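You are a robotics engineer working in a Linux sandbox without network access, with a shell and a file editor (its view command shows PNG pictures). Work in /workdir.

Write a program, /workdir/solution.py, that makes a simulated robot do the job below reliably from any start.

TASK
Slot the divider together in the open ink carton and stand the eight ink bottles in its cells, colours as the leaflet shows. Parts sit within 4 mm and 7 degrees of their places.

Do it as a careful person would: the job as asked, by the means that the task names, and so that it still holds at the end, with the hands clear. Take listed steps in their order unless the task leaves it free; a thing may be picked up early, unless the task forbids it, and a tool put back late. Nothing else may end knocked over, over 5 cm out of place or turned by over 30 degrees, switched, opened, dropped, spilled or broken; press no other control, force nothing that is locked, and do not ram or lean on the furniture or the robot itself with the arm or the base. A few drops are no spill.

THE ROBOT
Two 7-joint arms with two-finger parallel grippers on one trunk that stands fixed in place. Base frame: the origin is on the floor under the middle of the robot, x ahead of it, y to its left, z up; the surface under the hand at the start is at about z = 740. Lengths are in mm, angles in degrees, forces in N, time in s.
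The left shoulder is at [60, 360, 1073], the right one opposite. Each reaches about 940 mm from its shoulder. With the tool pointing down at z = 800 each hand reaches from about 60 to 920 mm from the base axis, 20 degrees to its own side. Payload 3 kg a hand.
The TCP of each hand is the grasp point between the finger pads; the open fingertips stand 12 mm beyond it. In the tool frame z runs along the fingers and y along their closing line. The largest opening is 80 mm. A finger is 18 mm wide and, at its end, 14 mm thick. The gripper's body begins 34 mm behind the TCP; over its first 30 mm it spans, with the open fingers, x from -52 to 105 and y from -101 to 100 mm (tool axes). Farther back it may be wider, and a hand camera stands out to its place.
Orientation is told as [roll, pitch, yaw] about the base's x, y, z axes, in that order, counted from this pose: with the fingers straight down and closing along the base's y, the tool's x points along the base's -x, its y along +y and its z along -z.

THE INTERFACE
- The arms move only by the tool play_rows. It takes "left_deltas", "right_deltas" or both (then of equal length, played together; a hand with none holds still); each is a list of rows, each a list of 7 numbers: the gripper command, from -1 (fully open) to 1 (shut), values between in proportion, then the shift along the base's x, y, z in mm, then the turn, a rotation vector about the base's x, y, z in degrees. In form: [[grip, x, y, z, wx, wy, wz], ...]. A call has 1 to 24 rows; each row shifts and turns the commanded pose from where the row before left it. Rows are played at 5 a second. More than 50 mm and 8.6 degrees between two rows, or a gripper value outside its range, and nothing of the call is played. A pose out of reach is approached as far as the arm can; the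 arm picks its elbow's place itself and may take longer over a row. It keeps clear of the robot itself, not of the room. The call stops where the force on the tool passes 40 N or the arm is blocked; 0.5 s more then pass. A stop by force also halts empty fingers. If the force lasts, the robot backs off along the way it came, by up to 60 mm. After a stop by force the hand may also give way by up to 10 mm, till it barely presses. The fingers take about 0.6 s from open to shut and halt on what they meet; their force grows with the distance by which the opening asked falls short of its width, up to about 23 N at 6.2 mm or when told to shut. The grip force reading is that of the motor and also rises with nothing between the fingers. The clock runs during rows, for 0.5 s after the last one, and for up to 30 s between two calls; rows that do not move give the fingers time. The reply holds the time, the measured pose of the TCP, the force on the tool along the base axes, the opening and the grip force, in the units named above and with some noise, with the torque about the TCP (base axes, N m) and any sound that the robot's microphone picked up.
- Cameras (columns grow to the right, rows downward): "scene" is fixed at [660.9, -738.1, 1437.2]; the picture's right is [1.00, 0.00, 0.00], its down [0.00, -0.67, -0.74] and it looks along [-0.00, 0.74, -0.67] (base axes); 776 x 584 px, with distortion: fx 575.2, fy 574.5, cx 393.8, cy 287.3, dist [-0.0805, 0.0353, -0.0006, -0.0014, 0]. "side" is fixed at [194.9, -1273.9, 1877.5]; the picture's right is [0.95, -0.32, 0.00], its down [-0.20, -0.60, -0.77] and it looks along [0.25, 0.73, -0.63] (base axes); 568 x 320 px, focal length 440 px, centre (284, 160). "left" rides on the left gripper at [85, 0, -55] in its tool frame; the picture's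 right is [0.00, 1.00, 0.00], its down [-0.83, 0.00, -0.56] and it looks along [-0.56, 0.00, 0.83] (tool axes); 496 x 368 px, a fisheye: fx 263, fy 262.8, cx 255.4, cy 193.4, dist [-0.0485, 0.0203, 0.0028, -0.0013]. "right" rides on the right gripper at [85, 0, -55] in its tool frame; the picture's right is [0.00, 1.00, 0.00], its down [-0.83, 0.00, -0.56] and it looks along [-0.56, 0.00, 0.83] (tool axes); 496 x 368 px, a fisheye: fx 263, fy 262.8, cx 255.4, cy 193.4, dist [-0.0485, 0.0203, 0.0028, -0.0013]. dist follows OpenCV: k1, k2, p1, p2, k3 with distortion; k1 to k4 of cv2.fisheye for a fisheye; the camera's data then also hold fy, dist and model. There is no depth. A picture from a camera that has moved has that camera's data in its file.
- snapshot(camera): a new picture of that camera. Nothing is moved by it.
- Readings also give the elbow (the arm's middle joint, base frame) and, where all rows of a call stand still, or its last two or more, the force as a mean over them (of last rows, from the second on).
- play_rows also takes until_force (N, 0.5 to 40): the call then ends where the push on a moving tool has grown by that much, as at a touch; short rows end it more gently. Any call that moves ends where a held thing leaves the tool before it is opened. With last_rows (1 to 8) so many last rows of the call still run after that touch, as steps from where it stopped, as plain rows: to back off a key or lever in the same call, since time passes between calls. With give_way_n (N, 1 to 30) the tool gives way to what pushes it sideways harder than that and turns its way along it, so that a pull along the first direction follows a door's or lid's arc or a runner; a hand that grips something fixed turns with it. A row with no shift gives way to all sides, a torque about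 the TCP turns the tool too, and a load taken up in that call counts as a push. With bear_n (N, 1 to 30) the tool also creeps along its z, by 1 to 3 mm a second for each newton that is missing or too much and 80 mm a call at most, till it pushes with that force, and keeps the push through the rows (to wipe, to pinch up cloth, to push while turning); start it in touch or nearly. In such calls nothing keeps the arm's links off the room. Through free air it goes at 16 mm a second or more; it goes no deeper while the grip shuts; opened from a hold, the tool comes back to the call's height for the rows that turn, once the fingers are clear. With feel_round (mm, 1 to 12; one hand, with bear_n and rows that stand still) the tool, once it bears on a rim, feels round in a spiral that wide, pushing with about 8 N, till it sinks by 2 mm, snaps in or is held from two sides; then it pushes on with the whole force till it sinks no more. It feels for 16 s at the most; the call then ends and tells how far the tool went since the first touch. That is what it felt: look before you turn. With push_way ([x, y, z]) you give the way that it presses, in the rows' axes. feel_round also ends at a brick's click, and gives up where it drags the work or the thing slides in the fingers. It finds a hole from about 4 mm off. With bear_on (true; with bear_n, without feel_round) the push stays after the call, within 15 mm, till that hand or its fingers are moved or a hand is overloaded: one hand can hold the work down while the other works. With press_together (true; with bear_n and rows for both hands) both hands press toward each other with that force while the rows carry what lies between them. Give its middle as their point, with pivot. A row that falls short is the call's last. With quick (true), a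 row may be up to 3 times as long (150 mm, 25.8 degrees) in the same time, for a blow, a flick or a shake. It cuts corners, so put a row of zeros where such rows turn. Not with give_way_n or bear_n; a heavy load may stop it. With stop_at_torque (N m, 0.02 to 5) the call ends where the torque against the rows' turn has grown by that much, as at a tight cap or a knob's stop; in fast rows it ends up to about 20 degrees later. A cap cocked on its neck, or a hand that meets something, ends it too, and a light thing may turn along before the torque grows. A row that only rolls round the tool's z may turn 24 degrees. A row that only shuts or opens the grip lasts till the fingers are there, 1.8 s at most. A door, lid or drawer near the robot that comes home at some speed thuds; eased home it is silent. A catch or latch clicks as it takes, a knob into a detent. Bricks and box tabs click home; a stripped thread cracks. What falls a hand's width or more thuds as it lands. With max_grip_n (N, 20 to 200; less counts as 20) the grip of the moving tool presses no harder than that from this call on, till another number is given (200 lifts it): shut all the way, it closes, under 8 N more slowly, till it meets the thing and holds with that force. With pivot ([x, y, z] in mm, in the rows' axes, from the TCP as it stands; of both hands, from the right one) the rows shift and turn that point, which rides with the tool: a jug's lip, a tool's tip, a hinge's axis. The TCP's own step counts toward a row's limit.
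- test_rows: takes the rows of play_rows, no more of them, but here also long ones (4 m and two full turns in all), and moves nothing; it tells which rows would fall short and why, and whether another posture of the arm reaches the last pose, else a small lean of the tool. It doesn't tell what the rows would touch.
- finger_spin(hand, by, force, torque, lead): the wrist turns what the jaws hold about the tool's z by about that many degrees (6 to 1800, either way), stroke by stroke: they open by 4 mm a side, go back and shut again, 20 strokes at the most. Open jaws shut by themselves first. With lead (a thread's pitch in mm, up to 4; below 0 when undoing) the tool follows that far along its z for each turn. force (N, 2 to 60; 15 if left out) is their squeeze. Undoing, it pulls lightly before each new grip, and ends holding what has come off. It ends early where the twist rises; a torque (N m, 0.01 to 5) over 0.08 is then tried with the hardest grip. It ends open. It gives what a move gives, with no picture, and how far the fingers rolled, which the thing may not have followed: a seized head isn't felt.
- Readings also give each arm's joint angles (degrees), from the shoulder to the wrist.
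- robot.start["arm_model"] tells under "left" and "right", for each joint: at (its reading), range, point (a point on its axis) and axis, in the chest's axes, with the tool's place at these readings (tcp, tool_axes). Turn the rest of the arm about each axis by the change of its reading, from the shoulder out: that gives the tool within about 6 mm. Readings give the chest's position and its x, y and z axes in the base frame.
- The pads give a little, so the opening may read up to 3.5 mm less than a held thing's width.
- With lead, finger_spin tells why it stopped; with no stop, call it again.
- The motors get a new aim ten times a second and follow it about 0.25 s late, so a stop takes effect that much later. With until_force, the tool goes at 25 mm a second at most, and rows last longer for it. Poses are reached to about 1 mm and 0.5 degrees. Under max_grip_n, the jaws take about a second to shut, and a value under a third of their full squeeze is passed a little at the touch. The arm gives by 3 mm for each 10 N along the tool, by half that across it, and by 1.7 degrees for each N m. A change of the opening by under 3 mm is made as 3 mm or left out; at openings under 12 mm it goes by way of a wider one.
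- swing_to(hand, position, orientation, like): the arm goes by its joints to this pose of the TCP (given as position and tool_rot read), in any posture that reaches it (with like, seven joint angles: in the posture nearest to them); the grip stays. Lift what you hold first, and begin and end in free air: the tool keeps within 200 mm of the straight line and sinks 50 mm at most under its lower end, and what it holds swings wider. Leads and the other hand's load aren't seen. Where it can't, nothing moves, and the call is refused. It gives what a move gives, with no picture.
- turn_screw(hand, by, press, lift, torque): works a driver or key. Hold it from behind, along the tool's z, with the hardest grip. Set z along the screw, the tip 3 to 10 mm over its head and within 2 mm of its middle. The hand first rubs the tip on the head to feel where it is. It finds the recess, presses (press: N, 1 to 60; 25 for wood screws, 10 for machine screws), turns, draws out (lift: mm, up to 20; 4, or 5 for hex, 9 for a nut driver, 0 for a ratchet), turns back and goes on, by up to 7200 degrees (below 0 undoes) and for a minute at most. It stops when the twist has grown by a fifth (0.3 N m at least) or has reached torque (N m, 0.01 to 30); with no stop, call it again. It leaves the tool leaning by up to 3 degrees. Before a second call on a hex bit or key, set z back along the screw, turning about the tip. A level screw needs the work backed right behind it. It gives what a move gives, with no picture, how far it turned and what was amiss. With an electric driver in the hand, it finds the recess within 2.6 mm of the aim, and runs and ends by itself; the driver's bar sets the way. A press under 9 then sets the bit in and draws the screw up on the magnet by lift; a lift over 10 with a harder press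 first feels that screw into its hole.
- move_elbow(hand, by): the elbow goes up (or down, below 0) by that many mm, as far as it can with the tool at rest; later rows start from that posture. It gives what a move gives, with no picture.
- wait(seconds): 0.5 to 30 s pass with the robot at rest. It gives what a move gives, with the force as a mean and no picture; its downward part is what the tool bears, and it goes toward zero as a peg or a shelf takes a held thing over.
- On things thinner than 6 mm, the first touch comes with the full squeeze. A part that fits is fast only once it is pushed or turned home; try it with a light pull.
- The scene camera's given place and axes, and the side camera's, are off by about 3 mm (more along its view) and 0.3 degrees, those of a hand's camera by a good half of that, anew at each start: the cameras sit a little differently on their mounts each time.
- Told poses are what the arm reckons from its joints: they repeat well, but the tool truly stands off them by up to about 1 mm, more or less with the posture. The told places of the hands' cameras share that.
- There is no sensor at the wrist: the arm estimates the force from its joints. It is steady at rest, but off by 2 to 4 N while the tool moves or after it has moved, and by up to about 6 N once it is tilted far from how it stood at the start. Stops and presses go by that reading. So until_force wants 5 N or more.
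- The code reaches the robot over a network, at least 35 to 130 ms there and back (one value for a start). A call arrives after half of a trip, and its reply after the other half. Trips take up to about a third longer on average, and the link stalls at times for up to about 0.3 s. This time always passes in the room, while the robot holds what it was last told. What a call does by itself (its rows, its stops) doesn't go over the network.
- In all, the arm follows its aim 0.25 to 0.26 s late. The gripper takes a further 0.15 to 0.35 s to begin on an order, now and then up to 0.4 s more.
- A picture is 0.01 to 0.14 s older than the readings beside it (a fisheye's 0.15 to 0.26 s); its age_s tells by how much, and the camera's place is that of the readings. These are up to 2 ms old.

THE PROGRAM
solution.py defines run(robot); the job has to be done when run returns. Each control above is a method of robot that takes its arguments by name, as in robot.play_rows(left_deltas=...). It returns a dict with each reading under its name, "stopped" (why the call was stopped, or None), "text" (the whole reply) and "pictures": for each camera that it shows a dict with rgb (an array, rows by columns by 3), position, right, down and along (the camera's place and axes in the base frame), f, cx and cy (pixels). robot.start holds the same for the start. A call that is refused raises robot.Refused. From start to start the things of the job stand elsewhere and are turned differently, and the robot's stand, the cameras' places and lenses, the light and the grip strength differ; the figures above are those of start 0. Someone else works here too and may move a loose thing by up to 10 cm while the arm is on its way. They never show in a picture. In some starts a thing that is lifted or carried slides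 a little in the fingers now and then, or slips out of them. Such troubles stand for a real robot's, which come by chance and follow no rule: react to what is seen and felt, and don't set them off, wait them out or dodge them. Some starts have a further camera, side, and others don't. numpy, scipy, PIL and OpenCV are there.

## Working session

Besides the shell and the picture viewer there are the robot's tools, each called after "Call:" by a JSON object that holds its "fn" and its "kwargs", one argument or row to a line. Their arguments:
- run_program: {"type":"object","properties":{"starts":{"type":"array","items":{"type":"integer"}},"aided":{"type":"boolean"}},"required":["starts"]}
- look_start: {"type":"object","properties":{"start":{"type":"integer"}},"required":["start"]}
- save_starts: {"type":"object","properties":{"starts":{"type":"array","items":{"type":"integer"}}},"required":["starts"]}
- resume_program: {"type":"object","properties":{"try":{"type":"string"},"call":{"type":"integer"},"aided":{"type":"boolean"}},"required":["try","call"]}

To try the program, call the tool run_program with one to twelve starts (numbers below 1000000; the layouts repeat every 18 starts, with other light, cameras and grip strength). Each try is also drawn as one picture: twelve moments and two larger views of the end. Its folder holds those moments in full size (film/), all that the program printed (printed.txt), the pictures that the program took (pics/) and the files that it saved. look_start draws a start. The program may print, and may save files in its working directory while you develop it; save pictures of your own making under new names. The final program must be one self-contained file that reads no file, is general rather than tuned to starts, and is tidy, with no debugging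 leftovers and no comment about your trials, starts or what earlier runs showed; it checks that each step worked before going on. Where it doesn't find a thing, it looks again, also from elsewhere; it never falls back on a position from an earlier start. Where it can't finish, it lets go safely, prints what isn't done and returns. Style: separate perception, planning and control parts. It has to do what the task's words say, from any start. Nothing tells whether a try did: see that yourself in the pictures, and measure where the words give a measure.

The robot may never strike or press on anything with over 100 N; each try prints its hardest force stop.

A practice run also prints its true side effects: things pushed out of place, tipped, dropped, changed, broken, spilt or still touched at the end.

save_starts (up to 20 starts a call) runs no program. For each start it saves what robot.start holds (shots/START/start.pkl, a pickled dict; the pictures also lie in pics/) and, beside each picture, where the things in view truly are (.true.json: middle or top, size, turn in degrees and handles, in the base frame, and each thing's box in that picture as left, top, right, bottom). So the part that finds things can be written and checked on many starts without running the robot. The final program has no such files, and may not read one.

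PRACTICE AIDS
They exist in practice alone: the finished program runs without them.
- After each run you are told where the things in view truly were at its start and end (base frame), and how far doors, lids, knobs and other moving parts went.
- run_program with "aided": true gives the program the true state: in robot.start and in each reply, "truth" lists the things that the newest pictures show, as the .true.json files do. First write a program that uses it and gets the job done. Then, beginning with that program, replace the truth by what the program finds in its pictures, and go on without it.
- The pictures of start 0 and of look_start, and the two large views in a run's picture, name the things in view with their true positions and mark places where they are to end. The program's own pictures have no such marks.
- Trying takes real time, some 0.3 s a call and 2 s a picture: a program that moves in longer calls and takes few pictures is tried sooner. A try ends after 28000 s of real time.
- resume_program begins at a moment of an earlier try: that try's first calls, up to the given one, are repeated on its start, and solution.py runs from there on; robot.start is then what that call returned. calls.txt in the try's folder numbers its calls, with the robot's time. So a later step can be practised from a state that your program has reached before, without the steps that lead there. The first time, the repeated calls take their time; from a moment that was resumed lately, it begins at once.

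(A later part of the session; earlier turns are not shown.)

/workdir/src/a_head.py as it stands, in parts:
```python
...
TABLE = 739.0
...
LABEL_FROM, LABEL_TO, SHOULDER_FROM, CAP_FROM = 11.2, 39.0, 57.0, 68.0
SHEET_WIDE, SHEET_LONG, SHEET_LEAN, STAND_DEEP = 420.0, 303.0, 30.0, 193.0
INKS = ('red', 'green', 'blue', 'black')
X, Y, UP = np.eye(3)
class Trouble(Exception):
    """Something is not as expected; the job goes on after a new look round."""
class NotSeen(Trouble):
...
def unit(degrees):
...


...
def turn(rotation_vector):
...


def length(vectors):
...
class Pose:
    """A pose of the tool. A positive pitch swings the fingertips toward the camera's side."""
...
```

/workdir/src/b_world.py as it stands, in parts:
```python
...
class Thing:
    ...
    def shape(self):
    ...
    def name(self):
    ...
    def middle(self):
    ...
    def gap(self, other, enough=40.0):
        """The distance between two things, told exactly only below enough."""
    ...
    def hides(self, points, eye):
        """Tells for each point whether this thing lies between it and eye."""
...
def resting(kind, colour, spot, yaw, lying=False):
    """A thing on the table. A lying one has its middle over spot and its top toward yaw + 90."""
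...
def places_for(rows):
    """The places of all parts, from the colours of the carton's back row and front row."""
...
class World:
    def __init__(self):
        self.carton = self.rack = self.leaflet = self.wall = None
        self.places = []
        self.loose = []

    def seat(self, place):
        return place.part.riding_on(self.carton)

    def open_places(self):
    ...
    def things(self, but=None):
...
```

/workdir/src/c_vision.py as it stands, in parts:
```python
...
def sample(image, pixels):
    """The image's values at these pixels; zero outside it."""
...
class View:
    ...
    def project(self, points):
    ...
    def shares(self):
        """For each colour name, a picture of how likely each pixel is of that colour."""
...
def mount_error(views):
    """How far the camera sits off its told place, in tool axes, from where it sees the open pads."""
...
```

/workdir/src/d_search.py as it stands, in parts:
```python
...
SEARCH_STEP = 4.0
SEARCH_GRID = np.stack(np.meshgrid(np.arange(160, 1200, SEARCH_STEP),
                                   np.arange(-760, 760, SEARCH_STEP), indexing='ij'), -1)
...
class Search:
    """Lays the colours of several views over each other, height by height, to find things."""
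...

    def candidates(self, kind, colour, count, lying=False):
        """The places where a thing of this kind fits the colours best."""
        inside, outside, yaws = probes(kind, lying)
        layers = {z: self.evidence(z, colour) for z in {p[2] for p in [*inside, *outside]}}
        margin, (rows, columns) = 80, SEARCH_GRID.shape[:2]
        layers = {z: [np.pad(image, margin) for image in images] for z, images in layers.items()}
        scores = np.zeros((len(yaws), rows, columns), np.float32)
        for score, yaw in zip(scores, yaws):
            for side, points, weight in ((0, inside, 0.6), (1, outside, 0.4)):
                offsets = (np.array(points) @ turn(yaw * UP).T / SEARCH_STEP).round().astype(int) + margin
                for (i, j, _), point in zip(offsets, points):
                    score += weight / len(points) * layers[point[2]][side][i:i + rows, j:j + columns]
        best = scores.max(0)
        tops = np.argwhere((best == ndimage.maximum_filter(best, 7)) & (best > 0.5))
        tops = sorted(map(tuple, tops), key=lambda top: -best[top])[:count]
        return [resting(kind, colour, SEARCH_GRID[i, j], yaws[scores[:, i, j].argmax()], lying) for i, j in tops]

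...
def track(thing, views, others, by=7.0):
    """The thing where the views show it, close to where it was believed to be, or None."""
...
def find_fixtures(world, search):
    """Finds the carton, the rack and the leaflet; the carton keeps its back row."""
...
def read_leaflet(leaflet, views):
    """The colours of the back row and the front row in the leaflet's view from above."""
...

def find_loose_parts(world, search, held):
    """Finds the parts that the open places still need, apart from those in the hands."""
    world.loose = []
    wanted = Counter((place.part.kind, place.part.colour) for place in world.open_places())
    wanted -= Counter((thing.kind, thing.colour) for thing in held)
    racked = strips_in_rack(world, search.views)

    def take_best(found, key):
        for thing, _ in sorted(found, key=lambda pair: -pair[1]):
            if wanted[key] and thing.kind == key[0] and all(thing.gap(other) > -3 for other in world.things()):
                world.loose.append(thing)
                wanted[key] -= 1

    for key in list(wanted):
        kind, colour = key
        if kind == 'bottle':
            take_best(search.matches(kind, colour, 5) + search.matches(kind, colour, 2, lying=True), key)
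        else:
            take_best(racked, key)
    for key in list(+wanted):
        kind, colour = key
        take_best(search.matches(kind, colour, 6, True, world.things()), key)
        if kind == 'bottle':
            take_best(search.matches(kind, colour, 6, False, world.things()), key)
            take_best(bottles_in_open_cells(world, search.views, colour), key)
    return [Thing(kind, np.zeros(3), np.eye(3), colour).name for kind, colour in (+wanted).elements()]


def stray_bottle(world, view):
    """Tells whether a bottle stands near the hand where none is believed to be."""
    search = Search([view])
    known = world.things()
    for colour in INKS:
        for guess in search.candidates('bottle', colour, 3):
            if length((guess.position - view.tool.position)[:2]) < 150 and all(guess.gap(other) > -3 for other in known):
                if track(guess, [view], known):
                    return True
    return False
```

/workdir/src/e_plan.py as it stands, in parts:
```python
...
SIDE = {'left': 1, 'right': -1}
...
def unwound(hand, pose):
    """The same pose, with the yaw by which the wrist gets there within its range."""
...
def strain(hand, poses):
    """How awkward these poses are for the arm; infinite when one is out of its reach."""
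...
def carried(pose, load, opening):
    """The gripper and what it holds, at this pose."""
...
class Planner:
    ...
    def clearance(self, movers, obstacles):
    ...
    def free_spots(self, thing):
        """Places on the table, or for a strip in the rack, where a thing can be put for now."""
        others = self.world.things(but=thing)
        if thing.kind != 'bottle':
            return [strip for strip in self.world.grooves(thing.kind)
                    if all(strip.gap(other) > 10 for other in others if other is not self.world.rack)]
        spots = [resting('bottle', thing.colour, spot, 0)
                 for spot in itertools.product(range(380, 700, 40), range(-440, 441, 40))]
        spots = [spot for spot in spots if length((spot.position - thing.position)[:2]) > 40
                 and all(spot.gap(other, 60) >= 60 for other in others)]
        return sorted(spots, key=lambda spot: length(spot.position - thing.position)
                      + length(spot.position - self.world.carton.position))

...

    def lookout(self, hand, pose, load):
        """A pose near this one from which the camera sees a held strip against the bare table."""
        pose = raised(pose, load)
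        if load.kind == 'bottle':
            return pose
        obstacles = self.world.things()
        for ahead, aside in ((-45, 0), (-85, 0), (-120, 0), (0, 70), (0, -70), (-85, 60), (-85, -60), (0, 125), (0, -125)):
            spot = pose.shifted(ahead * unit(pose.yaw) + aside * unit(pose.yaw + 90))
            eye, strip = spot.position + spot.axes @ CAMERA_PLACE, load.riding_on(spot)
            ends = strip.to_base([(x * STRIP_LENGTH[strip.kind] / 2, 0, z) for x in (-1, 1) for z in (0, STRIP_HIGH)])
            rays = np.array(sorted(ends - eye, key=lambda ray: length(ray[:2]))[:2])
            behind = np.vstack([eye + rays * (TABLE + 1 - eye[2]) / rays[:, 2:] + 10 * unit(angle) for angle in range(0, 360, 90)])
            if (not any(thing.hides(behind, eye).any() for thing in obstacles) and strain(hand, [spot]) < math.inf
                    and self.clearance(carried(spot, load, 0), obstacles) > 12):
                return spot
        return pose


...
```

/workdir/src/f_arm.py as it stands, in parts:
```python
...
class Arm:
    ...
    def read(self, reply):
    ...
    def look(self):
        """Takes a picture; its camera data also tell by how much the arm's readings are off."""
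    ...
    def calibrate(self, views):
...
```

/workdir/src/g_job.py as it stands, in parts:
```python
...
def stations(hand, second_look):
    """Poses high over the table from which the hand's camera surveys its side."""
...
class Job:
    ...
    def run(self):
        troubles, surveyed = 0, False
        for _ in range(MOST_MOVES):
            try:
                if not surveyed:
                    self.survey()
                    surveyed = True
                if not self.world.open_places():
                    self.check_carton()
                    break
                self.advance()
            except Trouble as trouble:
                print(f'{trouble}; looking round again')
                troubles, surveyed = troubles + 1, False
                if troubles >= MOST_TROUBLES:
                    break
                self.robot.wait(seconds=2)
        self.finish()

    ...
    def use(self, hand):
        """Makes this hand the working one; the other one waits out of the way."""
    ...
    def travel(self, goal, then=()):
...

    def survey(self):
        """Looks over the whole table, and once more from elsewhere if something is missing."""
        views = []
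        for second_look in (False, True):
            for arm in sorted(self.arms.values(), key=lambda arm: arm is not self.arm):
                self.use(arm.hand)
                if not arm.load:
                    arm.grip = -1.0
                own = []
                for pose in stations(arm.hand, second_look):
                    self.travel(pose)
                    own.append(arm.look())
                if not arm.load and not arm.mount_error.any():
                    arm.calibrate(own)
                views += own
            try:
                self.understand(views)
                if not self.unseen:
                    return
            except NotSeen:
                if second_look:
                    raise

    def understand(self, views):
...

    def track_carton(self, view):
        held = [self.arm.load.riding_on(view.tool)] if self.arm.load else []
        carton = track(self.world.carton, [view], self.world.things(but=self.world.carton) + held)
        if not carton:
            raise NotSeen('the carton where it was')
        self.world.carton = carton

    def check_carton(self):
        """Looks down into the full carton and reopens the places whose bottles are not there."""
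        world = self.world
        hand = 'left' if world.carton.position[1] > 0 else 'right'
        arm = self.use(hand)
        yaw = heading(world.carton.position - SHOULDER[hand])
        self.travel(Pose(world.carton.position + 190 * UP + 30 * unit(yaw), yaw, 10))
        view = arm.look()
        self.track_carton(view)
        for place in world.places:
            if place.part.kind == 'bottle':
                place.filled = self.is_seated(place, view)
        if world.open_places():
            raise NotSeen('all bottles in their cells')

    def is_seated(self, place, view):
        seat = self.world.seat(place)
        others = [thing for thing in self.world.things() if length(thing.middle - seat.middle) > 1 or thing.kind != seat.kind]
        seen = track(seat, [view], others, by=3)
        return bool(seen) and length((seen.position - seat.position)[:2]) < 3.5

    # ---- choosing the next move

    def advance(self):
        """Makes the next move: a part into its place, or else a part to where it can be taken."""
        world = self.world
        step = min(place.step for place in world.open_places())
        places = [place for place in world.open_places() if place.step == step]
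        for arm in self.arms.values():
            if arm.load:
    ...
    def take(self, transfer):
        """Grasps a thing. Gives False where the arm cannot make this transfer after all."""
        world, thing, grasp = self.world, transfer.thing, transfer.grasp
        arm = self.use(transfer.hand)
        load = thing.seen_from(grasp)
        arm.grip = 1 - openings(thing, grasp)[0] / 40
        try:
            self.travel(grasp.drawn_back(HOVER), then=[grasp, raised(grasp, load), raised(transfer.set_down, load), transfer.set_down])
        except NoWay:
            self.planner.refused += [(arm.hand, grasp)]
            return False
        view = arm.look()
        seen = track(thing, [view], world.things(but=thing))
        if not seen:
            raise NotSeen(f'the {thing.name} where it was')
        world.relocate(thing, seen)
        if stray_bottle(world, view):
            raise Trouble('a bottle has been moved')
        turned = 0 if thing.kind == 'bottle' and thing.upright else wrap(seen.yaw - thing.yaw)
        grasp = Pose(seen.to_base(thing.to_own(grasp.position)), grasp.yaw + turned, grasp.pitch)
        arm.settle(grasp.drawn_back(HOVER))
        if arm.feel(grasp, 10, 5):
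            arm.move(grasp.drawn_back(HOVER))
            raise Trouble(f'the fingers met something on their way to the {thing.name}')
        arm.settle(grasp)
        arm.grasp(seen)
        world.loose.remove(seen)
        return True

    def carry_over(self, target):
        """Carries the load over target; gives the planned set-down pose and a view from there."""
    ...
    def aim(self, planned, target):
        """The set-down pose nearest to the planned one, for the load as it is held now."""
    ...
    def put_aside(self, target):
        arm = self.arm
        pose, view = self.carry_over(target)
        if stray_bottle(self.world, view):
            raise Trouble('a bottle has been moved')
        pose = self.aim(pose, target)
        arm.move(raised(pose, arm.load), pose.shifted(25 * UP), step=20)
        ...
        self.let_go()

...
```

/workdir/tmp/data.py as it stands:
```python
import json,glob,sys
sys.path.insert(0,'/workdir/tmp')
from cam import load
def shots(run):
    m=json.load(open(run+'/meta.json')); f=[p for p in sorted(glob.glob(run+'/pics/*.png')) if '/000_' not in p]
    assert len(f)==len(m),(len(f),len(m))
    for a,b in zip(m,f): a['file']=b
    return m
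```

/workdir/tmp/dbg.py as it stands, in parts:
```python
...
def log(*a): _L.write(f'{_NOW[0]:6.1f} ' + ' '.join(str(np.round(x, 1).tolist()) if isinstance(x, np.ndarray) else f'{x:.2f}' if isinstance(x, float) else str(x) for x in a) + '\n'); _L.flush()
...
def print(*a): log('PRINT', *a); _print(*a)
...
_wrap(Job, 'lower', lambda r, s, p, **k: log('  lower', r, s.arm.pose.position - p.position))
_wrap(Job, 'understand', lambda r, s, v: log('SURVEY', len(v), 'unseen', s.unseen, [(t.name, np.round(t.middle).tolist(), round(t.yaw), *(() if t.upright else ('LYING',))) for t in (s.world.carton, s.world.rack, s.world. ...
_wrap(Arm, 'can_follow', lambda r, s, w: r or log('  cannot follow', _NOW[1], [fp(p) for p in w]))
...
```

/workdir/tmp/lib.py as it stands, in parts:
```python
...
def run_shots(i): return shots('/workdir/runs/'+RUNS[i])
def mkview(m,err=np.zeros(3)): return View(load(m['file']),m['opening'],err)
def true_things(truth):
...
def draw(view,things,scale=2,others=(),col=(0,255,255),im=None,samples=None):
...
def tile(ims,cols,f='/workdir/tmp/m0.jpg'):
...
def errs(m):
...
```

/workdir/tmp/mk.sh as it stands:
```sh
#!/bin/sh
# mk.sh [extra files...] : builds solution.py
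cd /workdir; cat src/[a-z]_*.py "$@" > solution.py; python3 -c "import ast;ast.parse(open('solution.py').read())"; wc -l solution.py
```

Call:
{"fn": "run_program", "kwargs": {
  "starts": [1],
  "aided": true
}}

```text
start 1: the program ran to its end; ended at 621 s after 514 calls; force stops 0; side effects: none; picture: runs/010_start1/film.png
truly, at the start (base frame, mm): open ink carton middle [473.0, -111.0, 767.0], turned 48.0 degrees; long divider strip middle [763.0, 183.0, 772.0], turned -51.0 degrees; short divider strip middle [646.0, 89.0, 772.0], turned -51.0 degrees; short divider strip middle [685.0, 120.0, 772.0], turned -51.0 degrees; short divider strip middle [724.0, 152.0, 772.0], turned -51.0 degrees; black stencil ink bottle middle [769.0, -101.0, 783.0], turned -67.0 degrees; black stencil ink bottle middle [689.0, -394.0, 783.0], turned -158.0 degrees; blue stencil ink bottle middle [638.0, -245.0, 783.0], turned -8.0 degrees; blue stencil ink bottle middle [745.0, -183.0, 783.0], turned 90.0 degrees; red stencil ink bottle middle [650.0, -31.0, 783.0], turned -136.0 degrees; red stencil ink bottle middle [625.0, -105.0, 783.0], turned -161.0 degrees; green stencil ink bottle middle [622.0, -399.0, 783.0], turned -37.0 degrees; green stencil ink bottle middle [671.0, -178.0, 783.0], turned 25.0 degrees; strip rack middle [705.0, 136.0, 751.0], turned -51.0 degrees; ink pack leaflet middle [963.0, -143.0, 873.0], turned -92.0 degrees
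truly, at the end (base frame, mm): open ink carton middle [473.0, -111.0, 767.0], turned 48.0 degrees; long divider strip middle [473.0, -110.0, 768.0], turned -132.0 degrees; short divider strip middle [473.0, -111.0, 768.0], turned -42.0 degrees; short divider strip middle [500.0, -81.0, 768.0], turned -42.0 degrees; short divider strip middle [446.0, -140.0, 768.0], turned -42.0 degrees; black stencil ink bottle middle [769.0, -101.0, 783.0], turned -67.0 degrees; black stencil ink bottle middle [689.0, -394.0, 783.0], turned -158.0 degrees; blue stencil ink bottle middle [638.0, -245.0, 783.0], turned -8.0 degrees; blue stencil ink bottle middle [745.0, -183.0, 783.0], turned 90.0 degrees; red stencil ink bottle middle [650.0, -31.0, 783.0], turned -136.0 degrees; red stencil ink bottle middle [625.0, -105.0, 783.0], turned -161.0 degrees; green stencil ink bottle middle [622.0, -399.0, 783.0], turned -37.0 degrees; green stencil ink bottle middle [671.0, -178.0, 783.0], turned 25.0 degrees
a bottle has been moved; looking round again
a bottle has been moved; looking round again
a bottle has been moved; looking round again
a bottle has been moved; looking round again
a bottle has been moved; looking round again
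a bottle has been moved; looking round again
a bottle has been moved; looking round again
a bottle has been moved; looking round again
a bottle has been moved; looking round again
a bottle has been moved; looking round again
a bottle has been moved; looking round again
a bottle has been moved; looking round again
a bottle has been moved; looking round again
a bottle has been moved; looking round again
a bottle has been moved; looking round again
a bottle has been moved; looking round again
not done: green bottle, red bottle, blue bottle, black bottle, blue bottle, black bottle, green bottle, red bottle
```

```bash
cd /workdir && head -70 runs/010_start1/log.txt | cut -c1-260; tail -2 runs/010_start1/log.txt
```

```text
   5.2   pic 0 survey
   7.0   pic 1 survey
   9.9   pic 2 survey
   9.9 mount right [-1.6, 0.6, 0.2]
  15.7   pic 3 survey
  17.6   pic 4 survey
  20.4   pic 5 survey
  20.4 mount left [-1.2, -0.1, 2.3]
  20.4 SURVEY 6 unseen [] [('carton', [474.0, -113.0, 763.0], -132), ('rack', [705.0, 133.0, 763.0], 129), ('leaflet', [885.0, -145.0, 760.0], -92, 'LYING'), ('long strip', [764.0, 180.0, 771.0], 129), ('short strip', [686.0, 118.0, 771.0], 129), ('short strip
  20.4 TAKE long strip left cost 4 [763.8, 180.1, 792.0] y-51 p0 -> [473.8, -113.3, 788.0] y-132 p0
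  26.3   pic 6 take
  26.3   track long strip 0.76 [-1.3, 2.4, 0.0] -0.08 err [-0.6, -0.5, -1.0] tilt 0
  39.0   pic 7 carry_over
  39.0   held long strip 0.61 [-2.2, 0.2, -0.5] -0.00 err [0.4, -2.1, -0.2] tilt 0
  39.0   track carton 0.84 [-0.9, -0.1, 0.1] 0.22 err [-0.1, -2.4, -3.9] tilt 0
  41.1   pic 8 fill
  41.1   track carton 0.82 [0.5, 0.4, -0.3] -0.01 err [0.4, -1.9, -4.2] tilt 0
  50.2   lower True [0.5, -0.0, 0.9]
  53.5   pic 9 fill
  53.5   track carton 0.78 [0.2, 0.3, 0.1] -0.01 err [-0.4, -1.6, -4.2] tilt 0
  53.5   track long strip 0.81 [-0.0, -0.0, 0.0] -0.18 err [-0.4, -1.6, -1.2] tilt 0
  53.5 TAKE short strip left cost 13 [659.1, 70.8, 792.0] y-51 p0 -> [488.4, -126.0, 804.3] y-42 p0
  57.3   pic 10 take
  57.3   track short strip 0.75 [0.1, 0.4, 0.0] -0.34 err [0.6, -2.3, -1.0] tilt 0
  57.3   track black bottle 0.31 FAIL [716.0, -28.0, 739.0] y0 p0 err [-53.0, 73.0, -1.0] tilt 0
  67.8   pic 11 carry_over
  67.8   held short strip 0.74 [-0.2, 0.1, -1.0] 0.00 err [0.6, -2.5, -0.0] tilt 0
  67.8   track carton 0.88 [1.4, 0.1, -0.2] 0.87 err [1.0, -1.5, -4.4] tilt 0
  70.7   pic 12 fill
  70.7   track carton 0.82 [-0.7, -0.6, 0.3] -0.77 err [0.3, -2.1, -4.1] tilt 0
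  74.5   lower True [-0.6, 0.0, -0.4]
  77.6   pic 13 fill
  77.6   track carton 0.85 [-0.4, 0.1, -0.1] -0.07 err [1.0, -1.9, -4.1] tilt 0
  77.6   track short strip 0.93 [-0.5, -0.3, 0.0] -0.41 err [0.4, -2.3, -1.1] tilt 0
  77.6 TAKE short strip left cost 13 [698.2, 102.4, 792.0] y-51 p0 -> [515.6, -96.7, 804.4] y-42 p0
  80.5   pic 14 take
  80.5   track short strip 0.81 [-0.2, 0.1, 0.0] -0.02 err [0.4, -2.0, -1.0] tilt 0
  92.8   pic 15 carry_over
  92.8   held short strip 0.79 [-0.4, 0.1, -0.8] 0.00 err [1.2, -1.9, -0.8] tilt 0
  92.8   track carton 0.84 [0.1, -0.7, 0.0] 0.11 err [1.0, -2.6, -4.1] tilt 0
  92.8   track red bottle 0.27 FAIL [576.0, -12.0, 739.0] y0 p0 err [-74.0, 19.0, -1.0] tilt 0
  95.7   pic 16 fill
  95.7   track carton 0.79 [-0.4, 0.5, 0.4] -0.02 err [0.7, -2.1, -3.7] tilt 0
  99.5   lower True [0.2, 0.1, -0.4]
 102.3   pic 17 fill
 102.3   track carton 0.86 [-0.0, 0.2, -0.2] 0.02 err [0.6, -1.8, -3.9] tilt 0
 102.3   track short strip 0.92 [-0.5, 0.0, 0.0] -0.15 err [-0.1, -2.1, -0.9] tilt 0
 102.3 TAKE short strip left cost 13 [737.4, 133.4, 792.0] y-51 p0 -> [461.7, -155.9, 804.6] y-42 p0
 105.7   pic 18 take
 105.7   track short strip 0.80 [-0.8, 0.2, 0.0] -0.22 err [0.1, -1.8, -1.0] tilt 0
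 115.7   pic 19 carry_over
 115.7   held short strip 0.76 [0.1, 0.1, -0.3] 0.00 err [0.4, -2.5, -0.6] tilt 1
 115.7   track carton 0.90 [0.1, -0.7, -0.8] 0.02 err [0.7, -2.5, -4.8] tilt 0
 118.6   pic 20 fill
 118.6   track carton 0.84 [0.3, 1.0, 0.5] -0.06 err [1.0, -1.5, -4.2] tilt 0
 122.2   lower True [0.2, -0.2, -0.4]
 125.1   pic 21 fill
 125.1   track carton 0.87 [0.1, -0.6, -0.2] -0.08 err [1.1, -2.1, -4.4] tilt 0
 125.1   track short strip 0.93 [-0.5, 0.0, 0.0] 0.08 err [0.7, -2.8, -1.4] tilt 0
 125.1 TAKE green bottle right cost 2 [672.0, -179.5, 818.0] y15 p0 -> [529.2, -82.0, 821.6] y33 p0
 133.5   pic 22 take
 133.5   track green bottle 0.56 [0.4, 0.9, 0.0] 0.01 err [1.5, -0.6, -1.0] tilt 0
 133.5   track red bottle 0.48 [1.5, 0.8, 0.0] 0.00 err [12.5, 33.8, -1.0] tilt 0
 133.5 PRINT a bottle has been moved; looking round again
 140.3   pic 23 survey
 142.2   pic 24 survey
 145.2   pic 25 survey
 151.0   pic 26 survey
 152.9   pic 27 survey
 155.9   pic 28 survey
 620.9 PRINT not done: green bottle, red bottle, blue bottle, black bottle, blue bottle, black bottle, green bottle, red bottle
 620.9 END real 548.86 cpu 64.03
```

```bash
cd /workdir && python3 - <<'E'
import re
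p='src/d_search.py'; s=open(p).read()
i=s.index('def stray_bottle')
s=s[:i]+'''def stray_ink(known, view):
    """Tells whether the view shows a bottle's colour near the hand where no known thing is."""
    around = np.arange(-130, 131, 3.0)
    spots = np.dstack([*np.meshgrid(around, around), np.zeros((len(around),) * 2)]) + view.tool.position
    spots[..., 2] = TABLE + SHOULDER_FROM
    ground = view.eye + (spots - view.eye) * (view.eye[2] - TABLE) / (view.eye[2] - spots[0, 0, 2])
    inky = sample(sum(view.shares[ink] for ink in INKS), view.project(spots)) > 0.7
    for thing in known:
        inky[inky] = ~thing.hides(ground[inky], view.eye)
    return ndimage.binary_erosion(inky, iterations=2).any()
'''
open(p,'w').write(s)
E
cat > tmp/ev6.py <<'E'
import sys; sys.path.insert(0,'tmp')
from lib import *
# stray test on old hover pictures, with truth-based known things
def stray_map(known, view):
    around = np.arange(-130, 131, 3.0)
    spots = np.dstack([*np.meshgrid(around, around), np.zeros((len(around),) * 2)]) + view.tool.position
    spots[..., 2] = TABLE + SHOULDER_FROM
    ground = view.eye + (spots - view.eye) * (view.eye[2] - TABLE) / (view.eye[2] - spots[0, 0, 2])
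    inky = sample(sum(view.shares[ink] for ink in INKS), view.project(spots)) > 0.7
    for thing in known:
        inky[inky] = ~thing.hides(ground[inky], view.eye)
    return ndimage.distance_transform_cdt(inky,'taxicab').max()
for s in map(int,sys.argv[1:]):
    m=run_shots(s); E=errs(m); out=[]; pos=[]
    for i,x in enumerate(m):
        if x['cam']=='scene' or x['tag'] in('survey','leaflet'): continue
        v=mkview(x,E[x['cam']]); T=true_things(x['truth'])
        if any(getattr(t,'tilt_true',0)>20 for t in T): continue
        d=stray_map(T,v)
        if d>1: out.append((i,x['tag'],int(d)))
        near=[t for t in T if t.kind=='bottle' and t.position[2]<741 and 30<length((t.position-v.tool.position)[:2])<100]
        for t in near: pos.append(t.colour[:3]+str(stray_map([u for u in T if u is not t],v)))
    print(s,'false',out,'true',' '.join(pos))
E
python3 tmp/ev6.py 0 1 2 3 4 5 6 7 8 > tmp/o1.txt & python3 tmp/ev6.py 9 10 11 12 13 14 15 16 17 > tmp/o2.txt; wait; cat tmp/o1.txt tmp/o2.txt | cut -c1-330
```

```text
0 false [(17, 'open short divider strip', 5), (18, 'shut short divider strip', 5), (24, 'open short divider strip', 6), (25, 'shut short divider strip', 6), (54, 'carry blue stencil ink bottle', 2), (55, 'above blue stencil ink bottle', 3), (56, 'down blue stencil ink bottle', 2), (57, 'after blue stencil ink bottle', 2), (61, '
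1 false [(11, 'down long divider strip', 7), (50, 'shut blue stencil ink bottle', 2), (67, 'down blue stencil ink bottle', 2), (71, 'shut black stencil ink bottle', 2)] true bla5 bla5 bla6 red7 red7 red6 gre6 gre1 gre3 blu7 blu7 blu7 gre6 gre6 gre7 red6 red6 red6
2 false [(65, 'carry blue stencil ink bottle', 2), (66, 'above blue stencil ink bottle', 2), (88, 'down red stencil ink bottle', 2)] true red6 red6 red5 red6 bla5 bla6 bla6 gre6 gre6 gre6 gre6 gre6 gre7
3 false [(35, 'open green stencil ink bottle', 2), (75, 'after black stencil ink bottle', 2), (77, 'open green stencil ink bottle', 2), (78, 'shut green stencil ink bottle', 2), (88, 'down red stencil ink bottle', 2)] true blu5 red7 red7 red7 bla6 gre6 bla6 gre5 bla6 gre5
4 false [] true red6 red6 red7 red6
5 false [(19, 'down short divider strip', 3), (25, 'above short divider strip', 5), (26, 'down short divider strip', 3), (27, 'after short divider strip', 5), (33, 'down short divider strip', 4)] true blu6 blu4 blu1 red6 red8 red8
6 false [(19, 'down short divider strip', 6), (31, 'carry short divider strip', 2), (32, 'above short divider strip', 6), (33, 'down short divider strip', 13), (34, 'after short divider strip', 6), (35, 'hover green stencil ink bottle', 3), (36, 'open green stencil ink bottle', 3), (37, 'shut green stencil ink bottle', 3), (39, 
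7 false [] true blu7 blu7 blu7 blu7 blu7 blu7
8 false [] true gre6 gre6 gre6 red6 red7 red7 blu6 blu6 blu6 blu6 bla3 bla4 bla4
9 false [(62, 'hover blue stencil ink bottle', 2), (63, 'open blue stencil ink bottle', 2), (64, 'shut blue stencil ink bottle', 2), (69, 'open blue stencil ink bottle', 2), (70, 'shut blue stencil ink bottle', 2), (87, 'down green stencil ink bottle', 2)] true blu6 red6 blu2 red6 blu4 red6 bla6 bla6 bla5
10 false [] true 
11 false [(37, 'hover green stencil ink bottle', 2), (38, 'open green stencil ink bottle', 2), (53, 'shut blue stencil ink bottle', 2), (59, 'open black stencil ink bottle', 2), (60, 'shut black stencil ink bottle', 2), (66, 'open blue stencil ink bottle', 2)] true bla6 bla8 bla8 bla6 bla5 bla5 bla1 bla1 bla1 bla5
12 false [(37, 'hover green stencil ink bottle', 2), (38, 'open green stencil ink bottle', 2), (39, 'shut green stencil ink bottle', 2), (57, 'after blue stencil ink bottle', 2), (72, 'open blue stencil ink bottle', 2), (73, 'shut blue stencil ink bottle', 2), (76, 'down blue stencil ink bottle', 2), (79, 'open black stencil ink
13 false [(37, 'above short divider strip', 2), (39, 'after short divider strip', 2), (47, 'hover red stencil ink bottle', 2), (64, 'carry black stencil ink bottle lost', 2)] true blu4 red7 gre6 blu3 red7 gre6 blu1 red7 gre5 gre6 gre5 gre7 bla6 gre7 bla6 gre2 bla6 gre4 bla5 gre6 bla6 gre6 gre6 gre4 gre5 red6 red6 red5 red6 gre6 
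14 false [(53, 'down blue stencil ink bottle', 6), (76, 'hover green stencil ink bottle', 4)] true bla5 bla5 bla5 bla5 bla6 bla7
15 false [(49, 'open blue stencil ink bottle', 2), (80, 'above green stencil ink bottle', 2), (83, 'hover red stencil ink bottle', 2), (87, 'above red stencil ink bottle', 2)] true blu7 blu2 blu5 red6 red6 red6
16 false [(56, 'down blue stencil ink bottle', 5)] true red6 red6 red6 blu4
17 false [(15, 'open short divider strip', 4), (16, 'shut short divider strip', 4), (33, 'down short divider strip', 2), (80, 'above black stencil ink bottle', 2)] true blu7 blu7 blu8 red6 red7 red7
```

```bash
cd /workdir && cat > tmp/ev7.py <<'E'
import sys; sys.path.insert(0,'tmp')
from lib import *
for s in map(int,sys.argv[1:]):
    m=run_shots(s); E=errs(m); xs=[x for x in m if x['tag'] in('survey','leaflet') and x['cam']!='scene']; V=[mkview(x,E[x['cam']]) for x in xs]
    J=Job.__new__(Job); J.world=w=World(); J.arms={}; J.planner=P=Planner(w); J.understand(V)
    print(s,[(t.name,np.round(t.position[:2]).tolist(),round(t.yaw),t.upright) for t in w.things()])
    ims=[draw(v,w.things(),1) for v in V]; tile(ims,3,f'/workdir/tmp/m{s}.jpg')
E
python3 tmp/ev7.py 13 7
```

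```text
13 [('carton', [591.0, -170.0], -167, np.True_), ('rack', [575.0, 145.0], 69, np.True_), ('leaflet', [795.0, -75.0], -92, np.False_), ('long strip', [646.0, 118.0], 69, np.True_), ('short strip', [599.0, 136.0], 69, np.True_), ('short strip', [551.0, 154.0], 69, np.True_), ('green bottle', [653.0, -359.0], 0, np.True_), ('green bottle', [572.0, -375.0], 0, np.True_), ('red bottle', [445.0, -203.0], 0, np.True_), ('red bottle', [592.0, -289.0], 0, np.True_), ('blue bottle', [727.0, -304.0], 0, np.True_), ('blue bottle', [647.0, -428.0], 0, np.True_), ('black bottle', [639.0, -505.0], 0, np.True_), ('black bottle', [604.0, -45.0], 0, np.True_), ('short strip', [675.0, -155.0], 104, np.False_)]
7 [('carton', [435.0, -46.0], -92, np.True_), ('rack', [637.0, 263.0], 86, np.True_), ('leaflet', [778.0, 72.0], -85, np.False_), ('long strip', [712.0, 258.0], 86, np.True_), ('short strip', [610.0, 265.0], 86, np.True_), ('short strip', [660.0, 261.0], 86, np.True_), ('short strip', [563.0, 268.0], 86, np.True_), ('green bottle', [646.0, 136.0], 0, np.True_), ('green bottle', [610.0, -473.0], 0, np.True_), ('red bottle', [810.0, -332.0], 0, np.True_), ('red bottle', [682.0, -281.0], 0, np.True_), ('blue bottle', [664.0, -124.0], 0, np.True_), ('blue bottle', [669.0, -203.0], 0, np.True_), ('black bottle', [350.0, -269.0], 0, np.True_), ('black bottle', [607.0, 42.0], 0, np.True_)]
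```

View /workdir/tmp/m13.jpg

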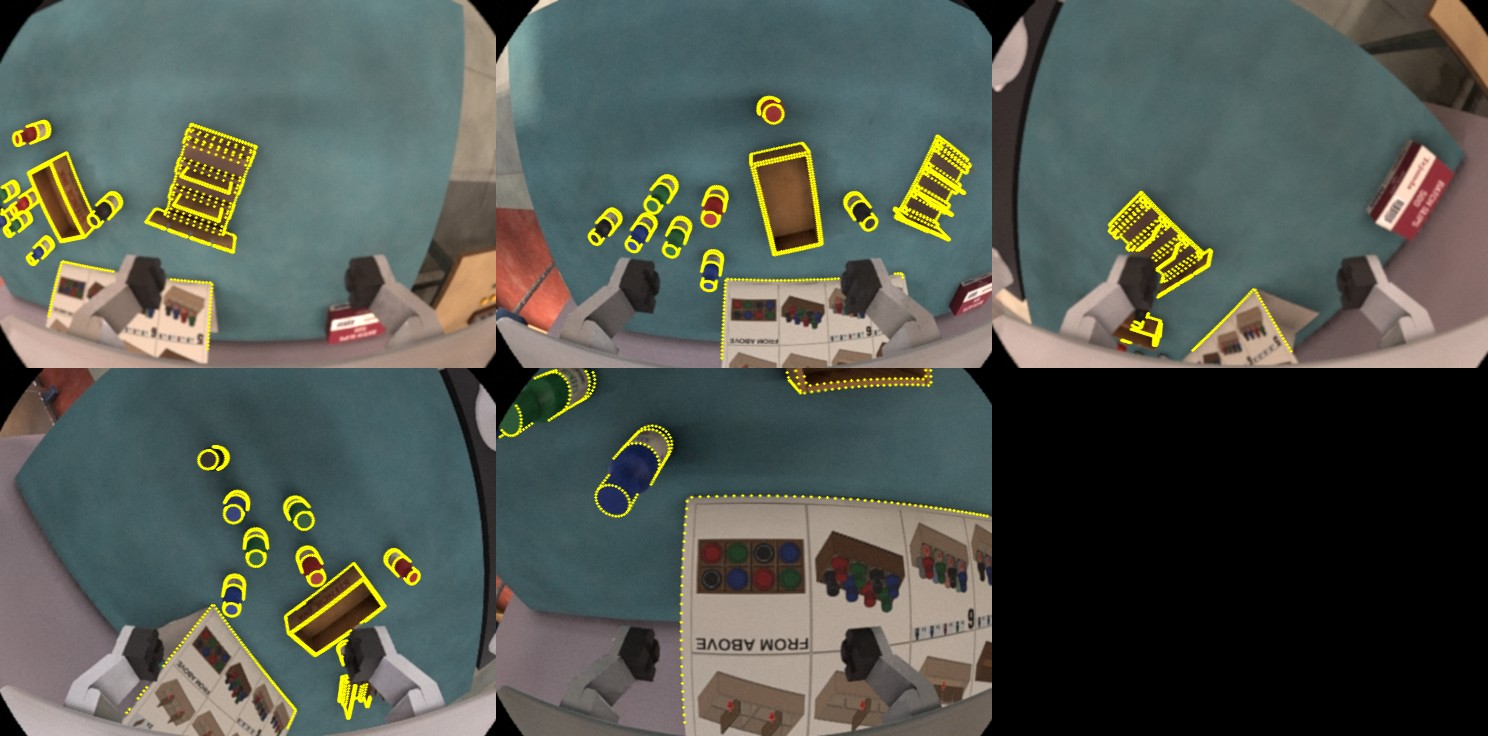

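```bash
cd /workdir && cat > tmp/ev8.py <<'E'
import sys; sys.path.insert(0,'tmp')
from lib import *
ims=[]
for s,i in [(0,17),(1,11),(5,25),(6,33),(14,53),(14,76),(16,56),(17,15),(6,35)]:
    m=run_shots(s); E=errs(m); x=m[i]; v=mkview(x,E[x['cam']]); T=true_things(x['truth'])
    im=draw(v,T,1)
    for ink,c in zip(INKS,[(0,0,255),(0,255,0),(255,0,0),(255,0,255)]):
        k=(v.shares[ink]>.7); k&=~ndimage.binary_erosion(k); im[k]=c
    ims.append(im)
tile(ims,3)
E
python3 tmp/ev8.py
```

```text
(no output)
```

View /workdir/tmp/m0.jpg

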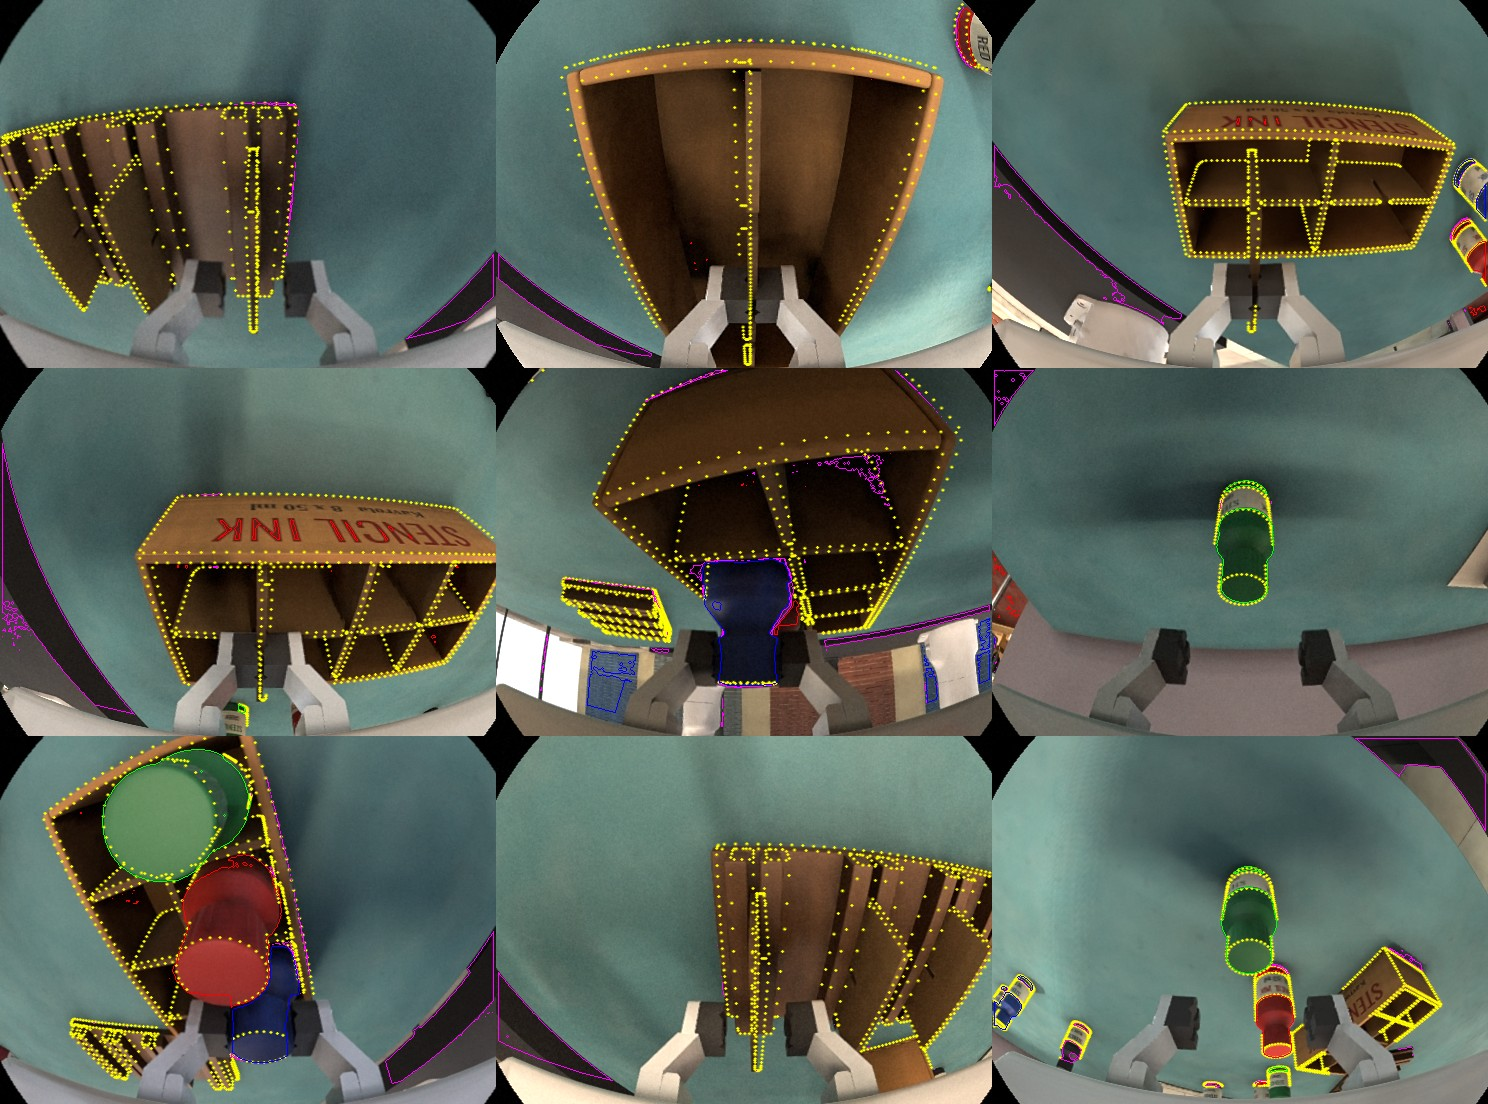

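```bash
cd /workdir && python3 - <<'E'
p='src/d_search.py'; s=open(p).read()
i=s.index('\n\ndef stray_ink'); s=s[:i]
s=s.replace('''    def candidates(self, kind, colour, count, lying=False):''','''    def free_table(self):
        """Spots with nothing but bare table around them."""
        ground = np.dstack([SEARCH_GRID, np.full(SEARCH_GRID.shape[:2], TABLE)])
        bare = np.max([sample(view.shares['table'], view.project(ground)) for view in self.views], axis=0) > 0.3
        roomy = ndimage.distance_transform_edt(ndimage.median_filter(bare, 3)) * SEARCH_STEP > 55
        return SEARCH_GRID[::8, ::8][roomy[::8, ::8]]

    def candidates(self, kind, colour, count, lying=False):''')
s=s.replace('''def find_loose_parts(world, search, held):
    """Finds the parts that the open places still need, apart from those in the hands."""''','''def find_loose_parts(world, search, held, thoroughly):
    """Finds the parts that the open places still need, apart from those in the hands."""''')
s=s.replace('''    for key in list(+wanted):
        kind, colour = key
        take_best(search''','''    for key in list(+wanted) if thoroughly else []:
        kind, colour = key
        take_best(search''')
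s+='''

def is_seated(world, place, view):
    seat = world.seat(place)
    others = [thing for thing in world.things() if length(thing.middle - seat.middle) > 1 or thing.kind != seat.kind]
    seen = track(seat, [view], others, by=3)
    return bool(seen) and length((seen.position - seat.position)[:2]) < 3.5
'''
open(p,'w').write(s)

p='src/b_world.py'; s=open(p).read()
s=s.replace('''        self.loose = []

    def seat''','''        self.loose = []
        self.free_table = []

    def seat''')
open(p,'w').write(s)

p='src/e_plan.py'; s=open(p).read()
s=s.replace('''        spots = [resting('bottle', thing.colour, spot, 0)
                 for spot in itertools.product(range(380, 700, 40), range(-440, 441, 40))]
        spots = [spot for spot in spots if length((spot.position - thing.position)[:2]) > 40
                 and all(spot.gap(other, 60) >= 60 for other in others)]
''','''        spots = [resting('bottle', thing.colour, (x, y), 0) for x, y in self.world.free_table
                 if 340 < x < 700 and abs(y) < 450]
        spots = [spot for spot in spots if all(spot.gap(other, 50) >= 50 for other in others)]
''')
s=s.replace('''    def lookout(self, hand, pose, load):''','''    def viewpoints(self, thing, yaws):
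        """Hands and poses from which to look down at a thing closely, the easiest first."""
        options = []
        for hand, yaw, pitch in itertools.product(SIDE, yaws, (15, 0)):
            pose = unwound(hand, Pose(thing.position + 175 * UP + (15 - pitch) * 3 * unit(yaw), yaw, pitch))
            if self.clearance(carried(pose, None, 80), self.world.things()) > 15:
                options.append((strain(hand, [pose]) + 0.2 * (15 - pitch) - 0.02 * SIDE[hand] * pose.position[1], hand, pose))
        return [option[1:] for option in sorted(options, key=lambda option: option[0]) if option[0] < math.inf]

    def lookout(self, hand, pose, load):''')
open(p,'w').write(s)

p='src/g_job.py'; s=open(p).read()
a=s.index('    def survey(self):'); b=s.index('    def track_carton')
s=s[:a]+'''    def look_round(self, second_look):
        views = []
        for arm in sorted(self.arms.values(), key=lambda arm: arm is not self.arm):
            self.use(arm.hand)
            if not arm.load:
                arm.grip = -1.0
            own = []
            for pose in stations(arm.hand, second_look):
                self.travel(pose)
                own.append(arm.look())
            if not arm.load and not arm.mount_error.any():
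                arm.calibrate(own)
            views += own
        return views

    def look_closely(self, thing, yaws):
        for hand, pose in self.planner.viewpoints(thing, yaws):
            if not self.arms[hand].load:
                try:
                    self.use(hand).grip = -1.0
                    self.travel(pose)
                    return self.arm.look()
                except NoWay:
                    continue
        raise NotSeen(f'the {thing.name} from close by')

    def survey(self):
        """Looks over the whole table; if something is missing, also closely and from elsewhere."""
        world = self.world
        held = [arm.load for arm in self.arms.values() if arm.load]
        views = self.look_round(second_look=False)
        try:
            self.understand(Search(views), held, thoroughly=False)
        except NotSeen:
            views += self.look_round(second_look=True)
            self.understand(Search(views), held, thoroughly=False)
        if self.unseen:
            views.append(self.inspect_carton(world.open_places()))
            views.append(self.look_closely(world.rack, [world.rack.yaw + 90 * i for i in range(4)]))
            self.understand(Search(views), held, thoroughly=False)
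        if self.unseen:
            self.understand(Search(views + self.look_round(second_look=True)), held, thoroughly=True)

    def understand(self, search, held, thoroughly):
        world = self.world
        find_fixtures(world, search)
        if not world.places:
            world.wall = Thing('wall', world.leaflet.position + STAND_DEEP * unit(world.leaflet.yaw + 90), turn(world.leaflet.yaw * UP))
            world.places = places_for(read_leaflet(world.leaflet, search.views))
        world.free_table = search.free_table()
        self.unseen = find_loose_parts(world, search, held, thoroughly)

'''+s[b:]
a=s.index('    def check_carton(self):'); b=s.index('    # ---- choosing')
s=s[:a]+'''    def inspect_carton(self, places):
        """Looks down into the carton and notes which of these places are filled."""
        world = self.world
        view = self.look_closely(world.carton, [world.carton.yaw + 90 * i for i in range(4)])
        self.track_carton(view)
        for place in places:
            place.filled = is_seated(world, place, view)
        return view

'''+s[b:]
s=s.replace('''                if not self.world.open_places():
                    self.check_carton()
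                    break
''','''                if not self.world.open_places():
                    self.inspect_carton([place for place in self.world.places if place.part.kind == 'bottle'])
                    if self.world.open_places():
                        raise NotSeen('all bottles in their cells')
                    break
''')
s=s.replace('''        if stray_bottle(world, view):
            raise Trouble('a bottle has been moved')
''','')
s=s.replace('''        if stray_bottle(self.world, view):
            raise Trouble('a bottle has been moved')
''','')
s=s.replace("self.is_seated(place, view)","is_seated(world, place, view)")
s=s.replace("        pose, view = self.carry_over(target)\n        pose = self.aim(pose, target)","        pose = self.aim(self.carry_over(target)[0], target)")
open(p,'w').write(s)
p='tmp/dbg.py'; s=open(p).read()
s=s.replace("lambda r, s, v: log('SURVEY', len(v),","lambda r, s, v, *a, **k: log('SURVEY', len(v.views),").replace("[(t.name, np.round(t.middle).tolist(), round(t.yaw), *(() if t.upright else ('LYING',))) for t in (s.world.carton, s.world.rack, s.world.leaflet, *s.world.loose)]","'; '.join(f'{t.name[:5]} {t.middle[0]:.0f},{t.middle[1]:.0f} y{t.yaw:.0f}' + ('' if t.upright or t.kind == 'leaflet' else ' LYING') for t in (s.world.carton, s.world.rack, s.world.leaflet, *s.world.loose))")
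open(p,'w').write(s)
E
tmp/mk.sh tmp/dbg.py
```

```text
1516 solution.py
```

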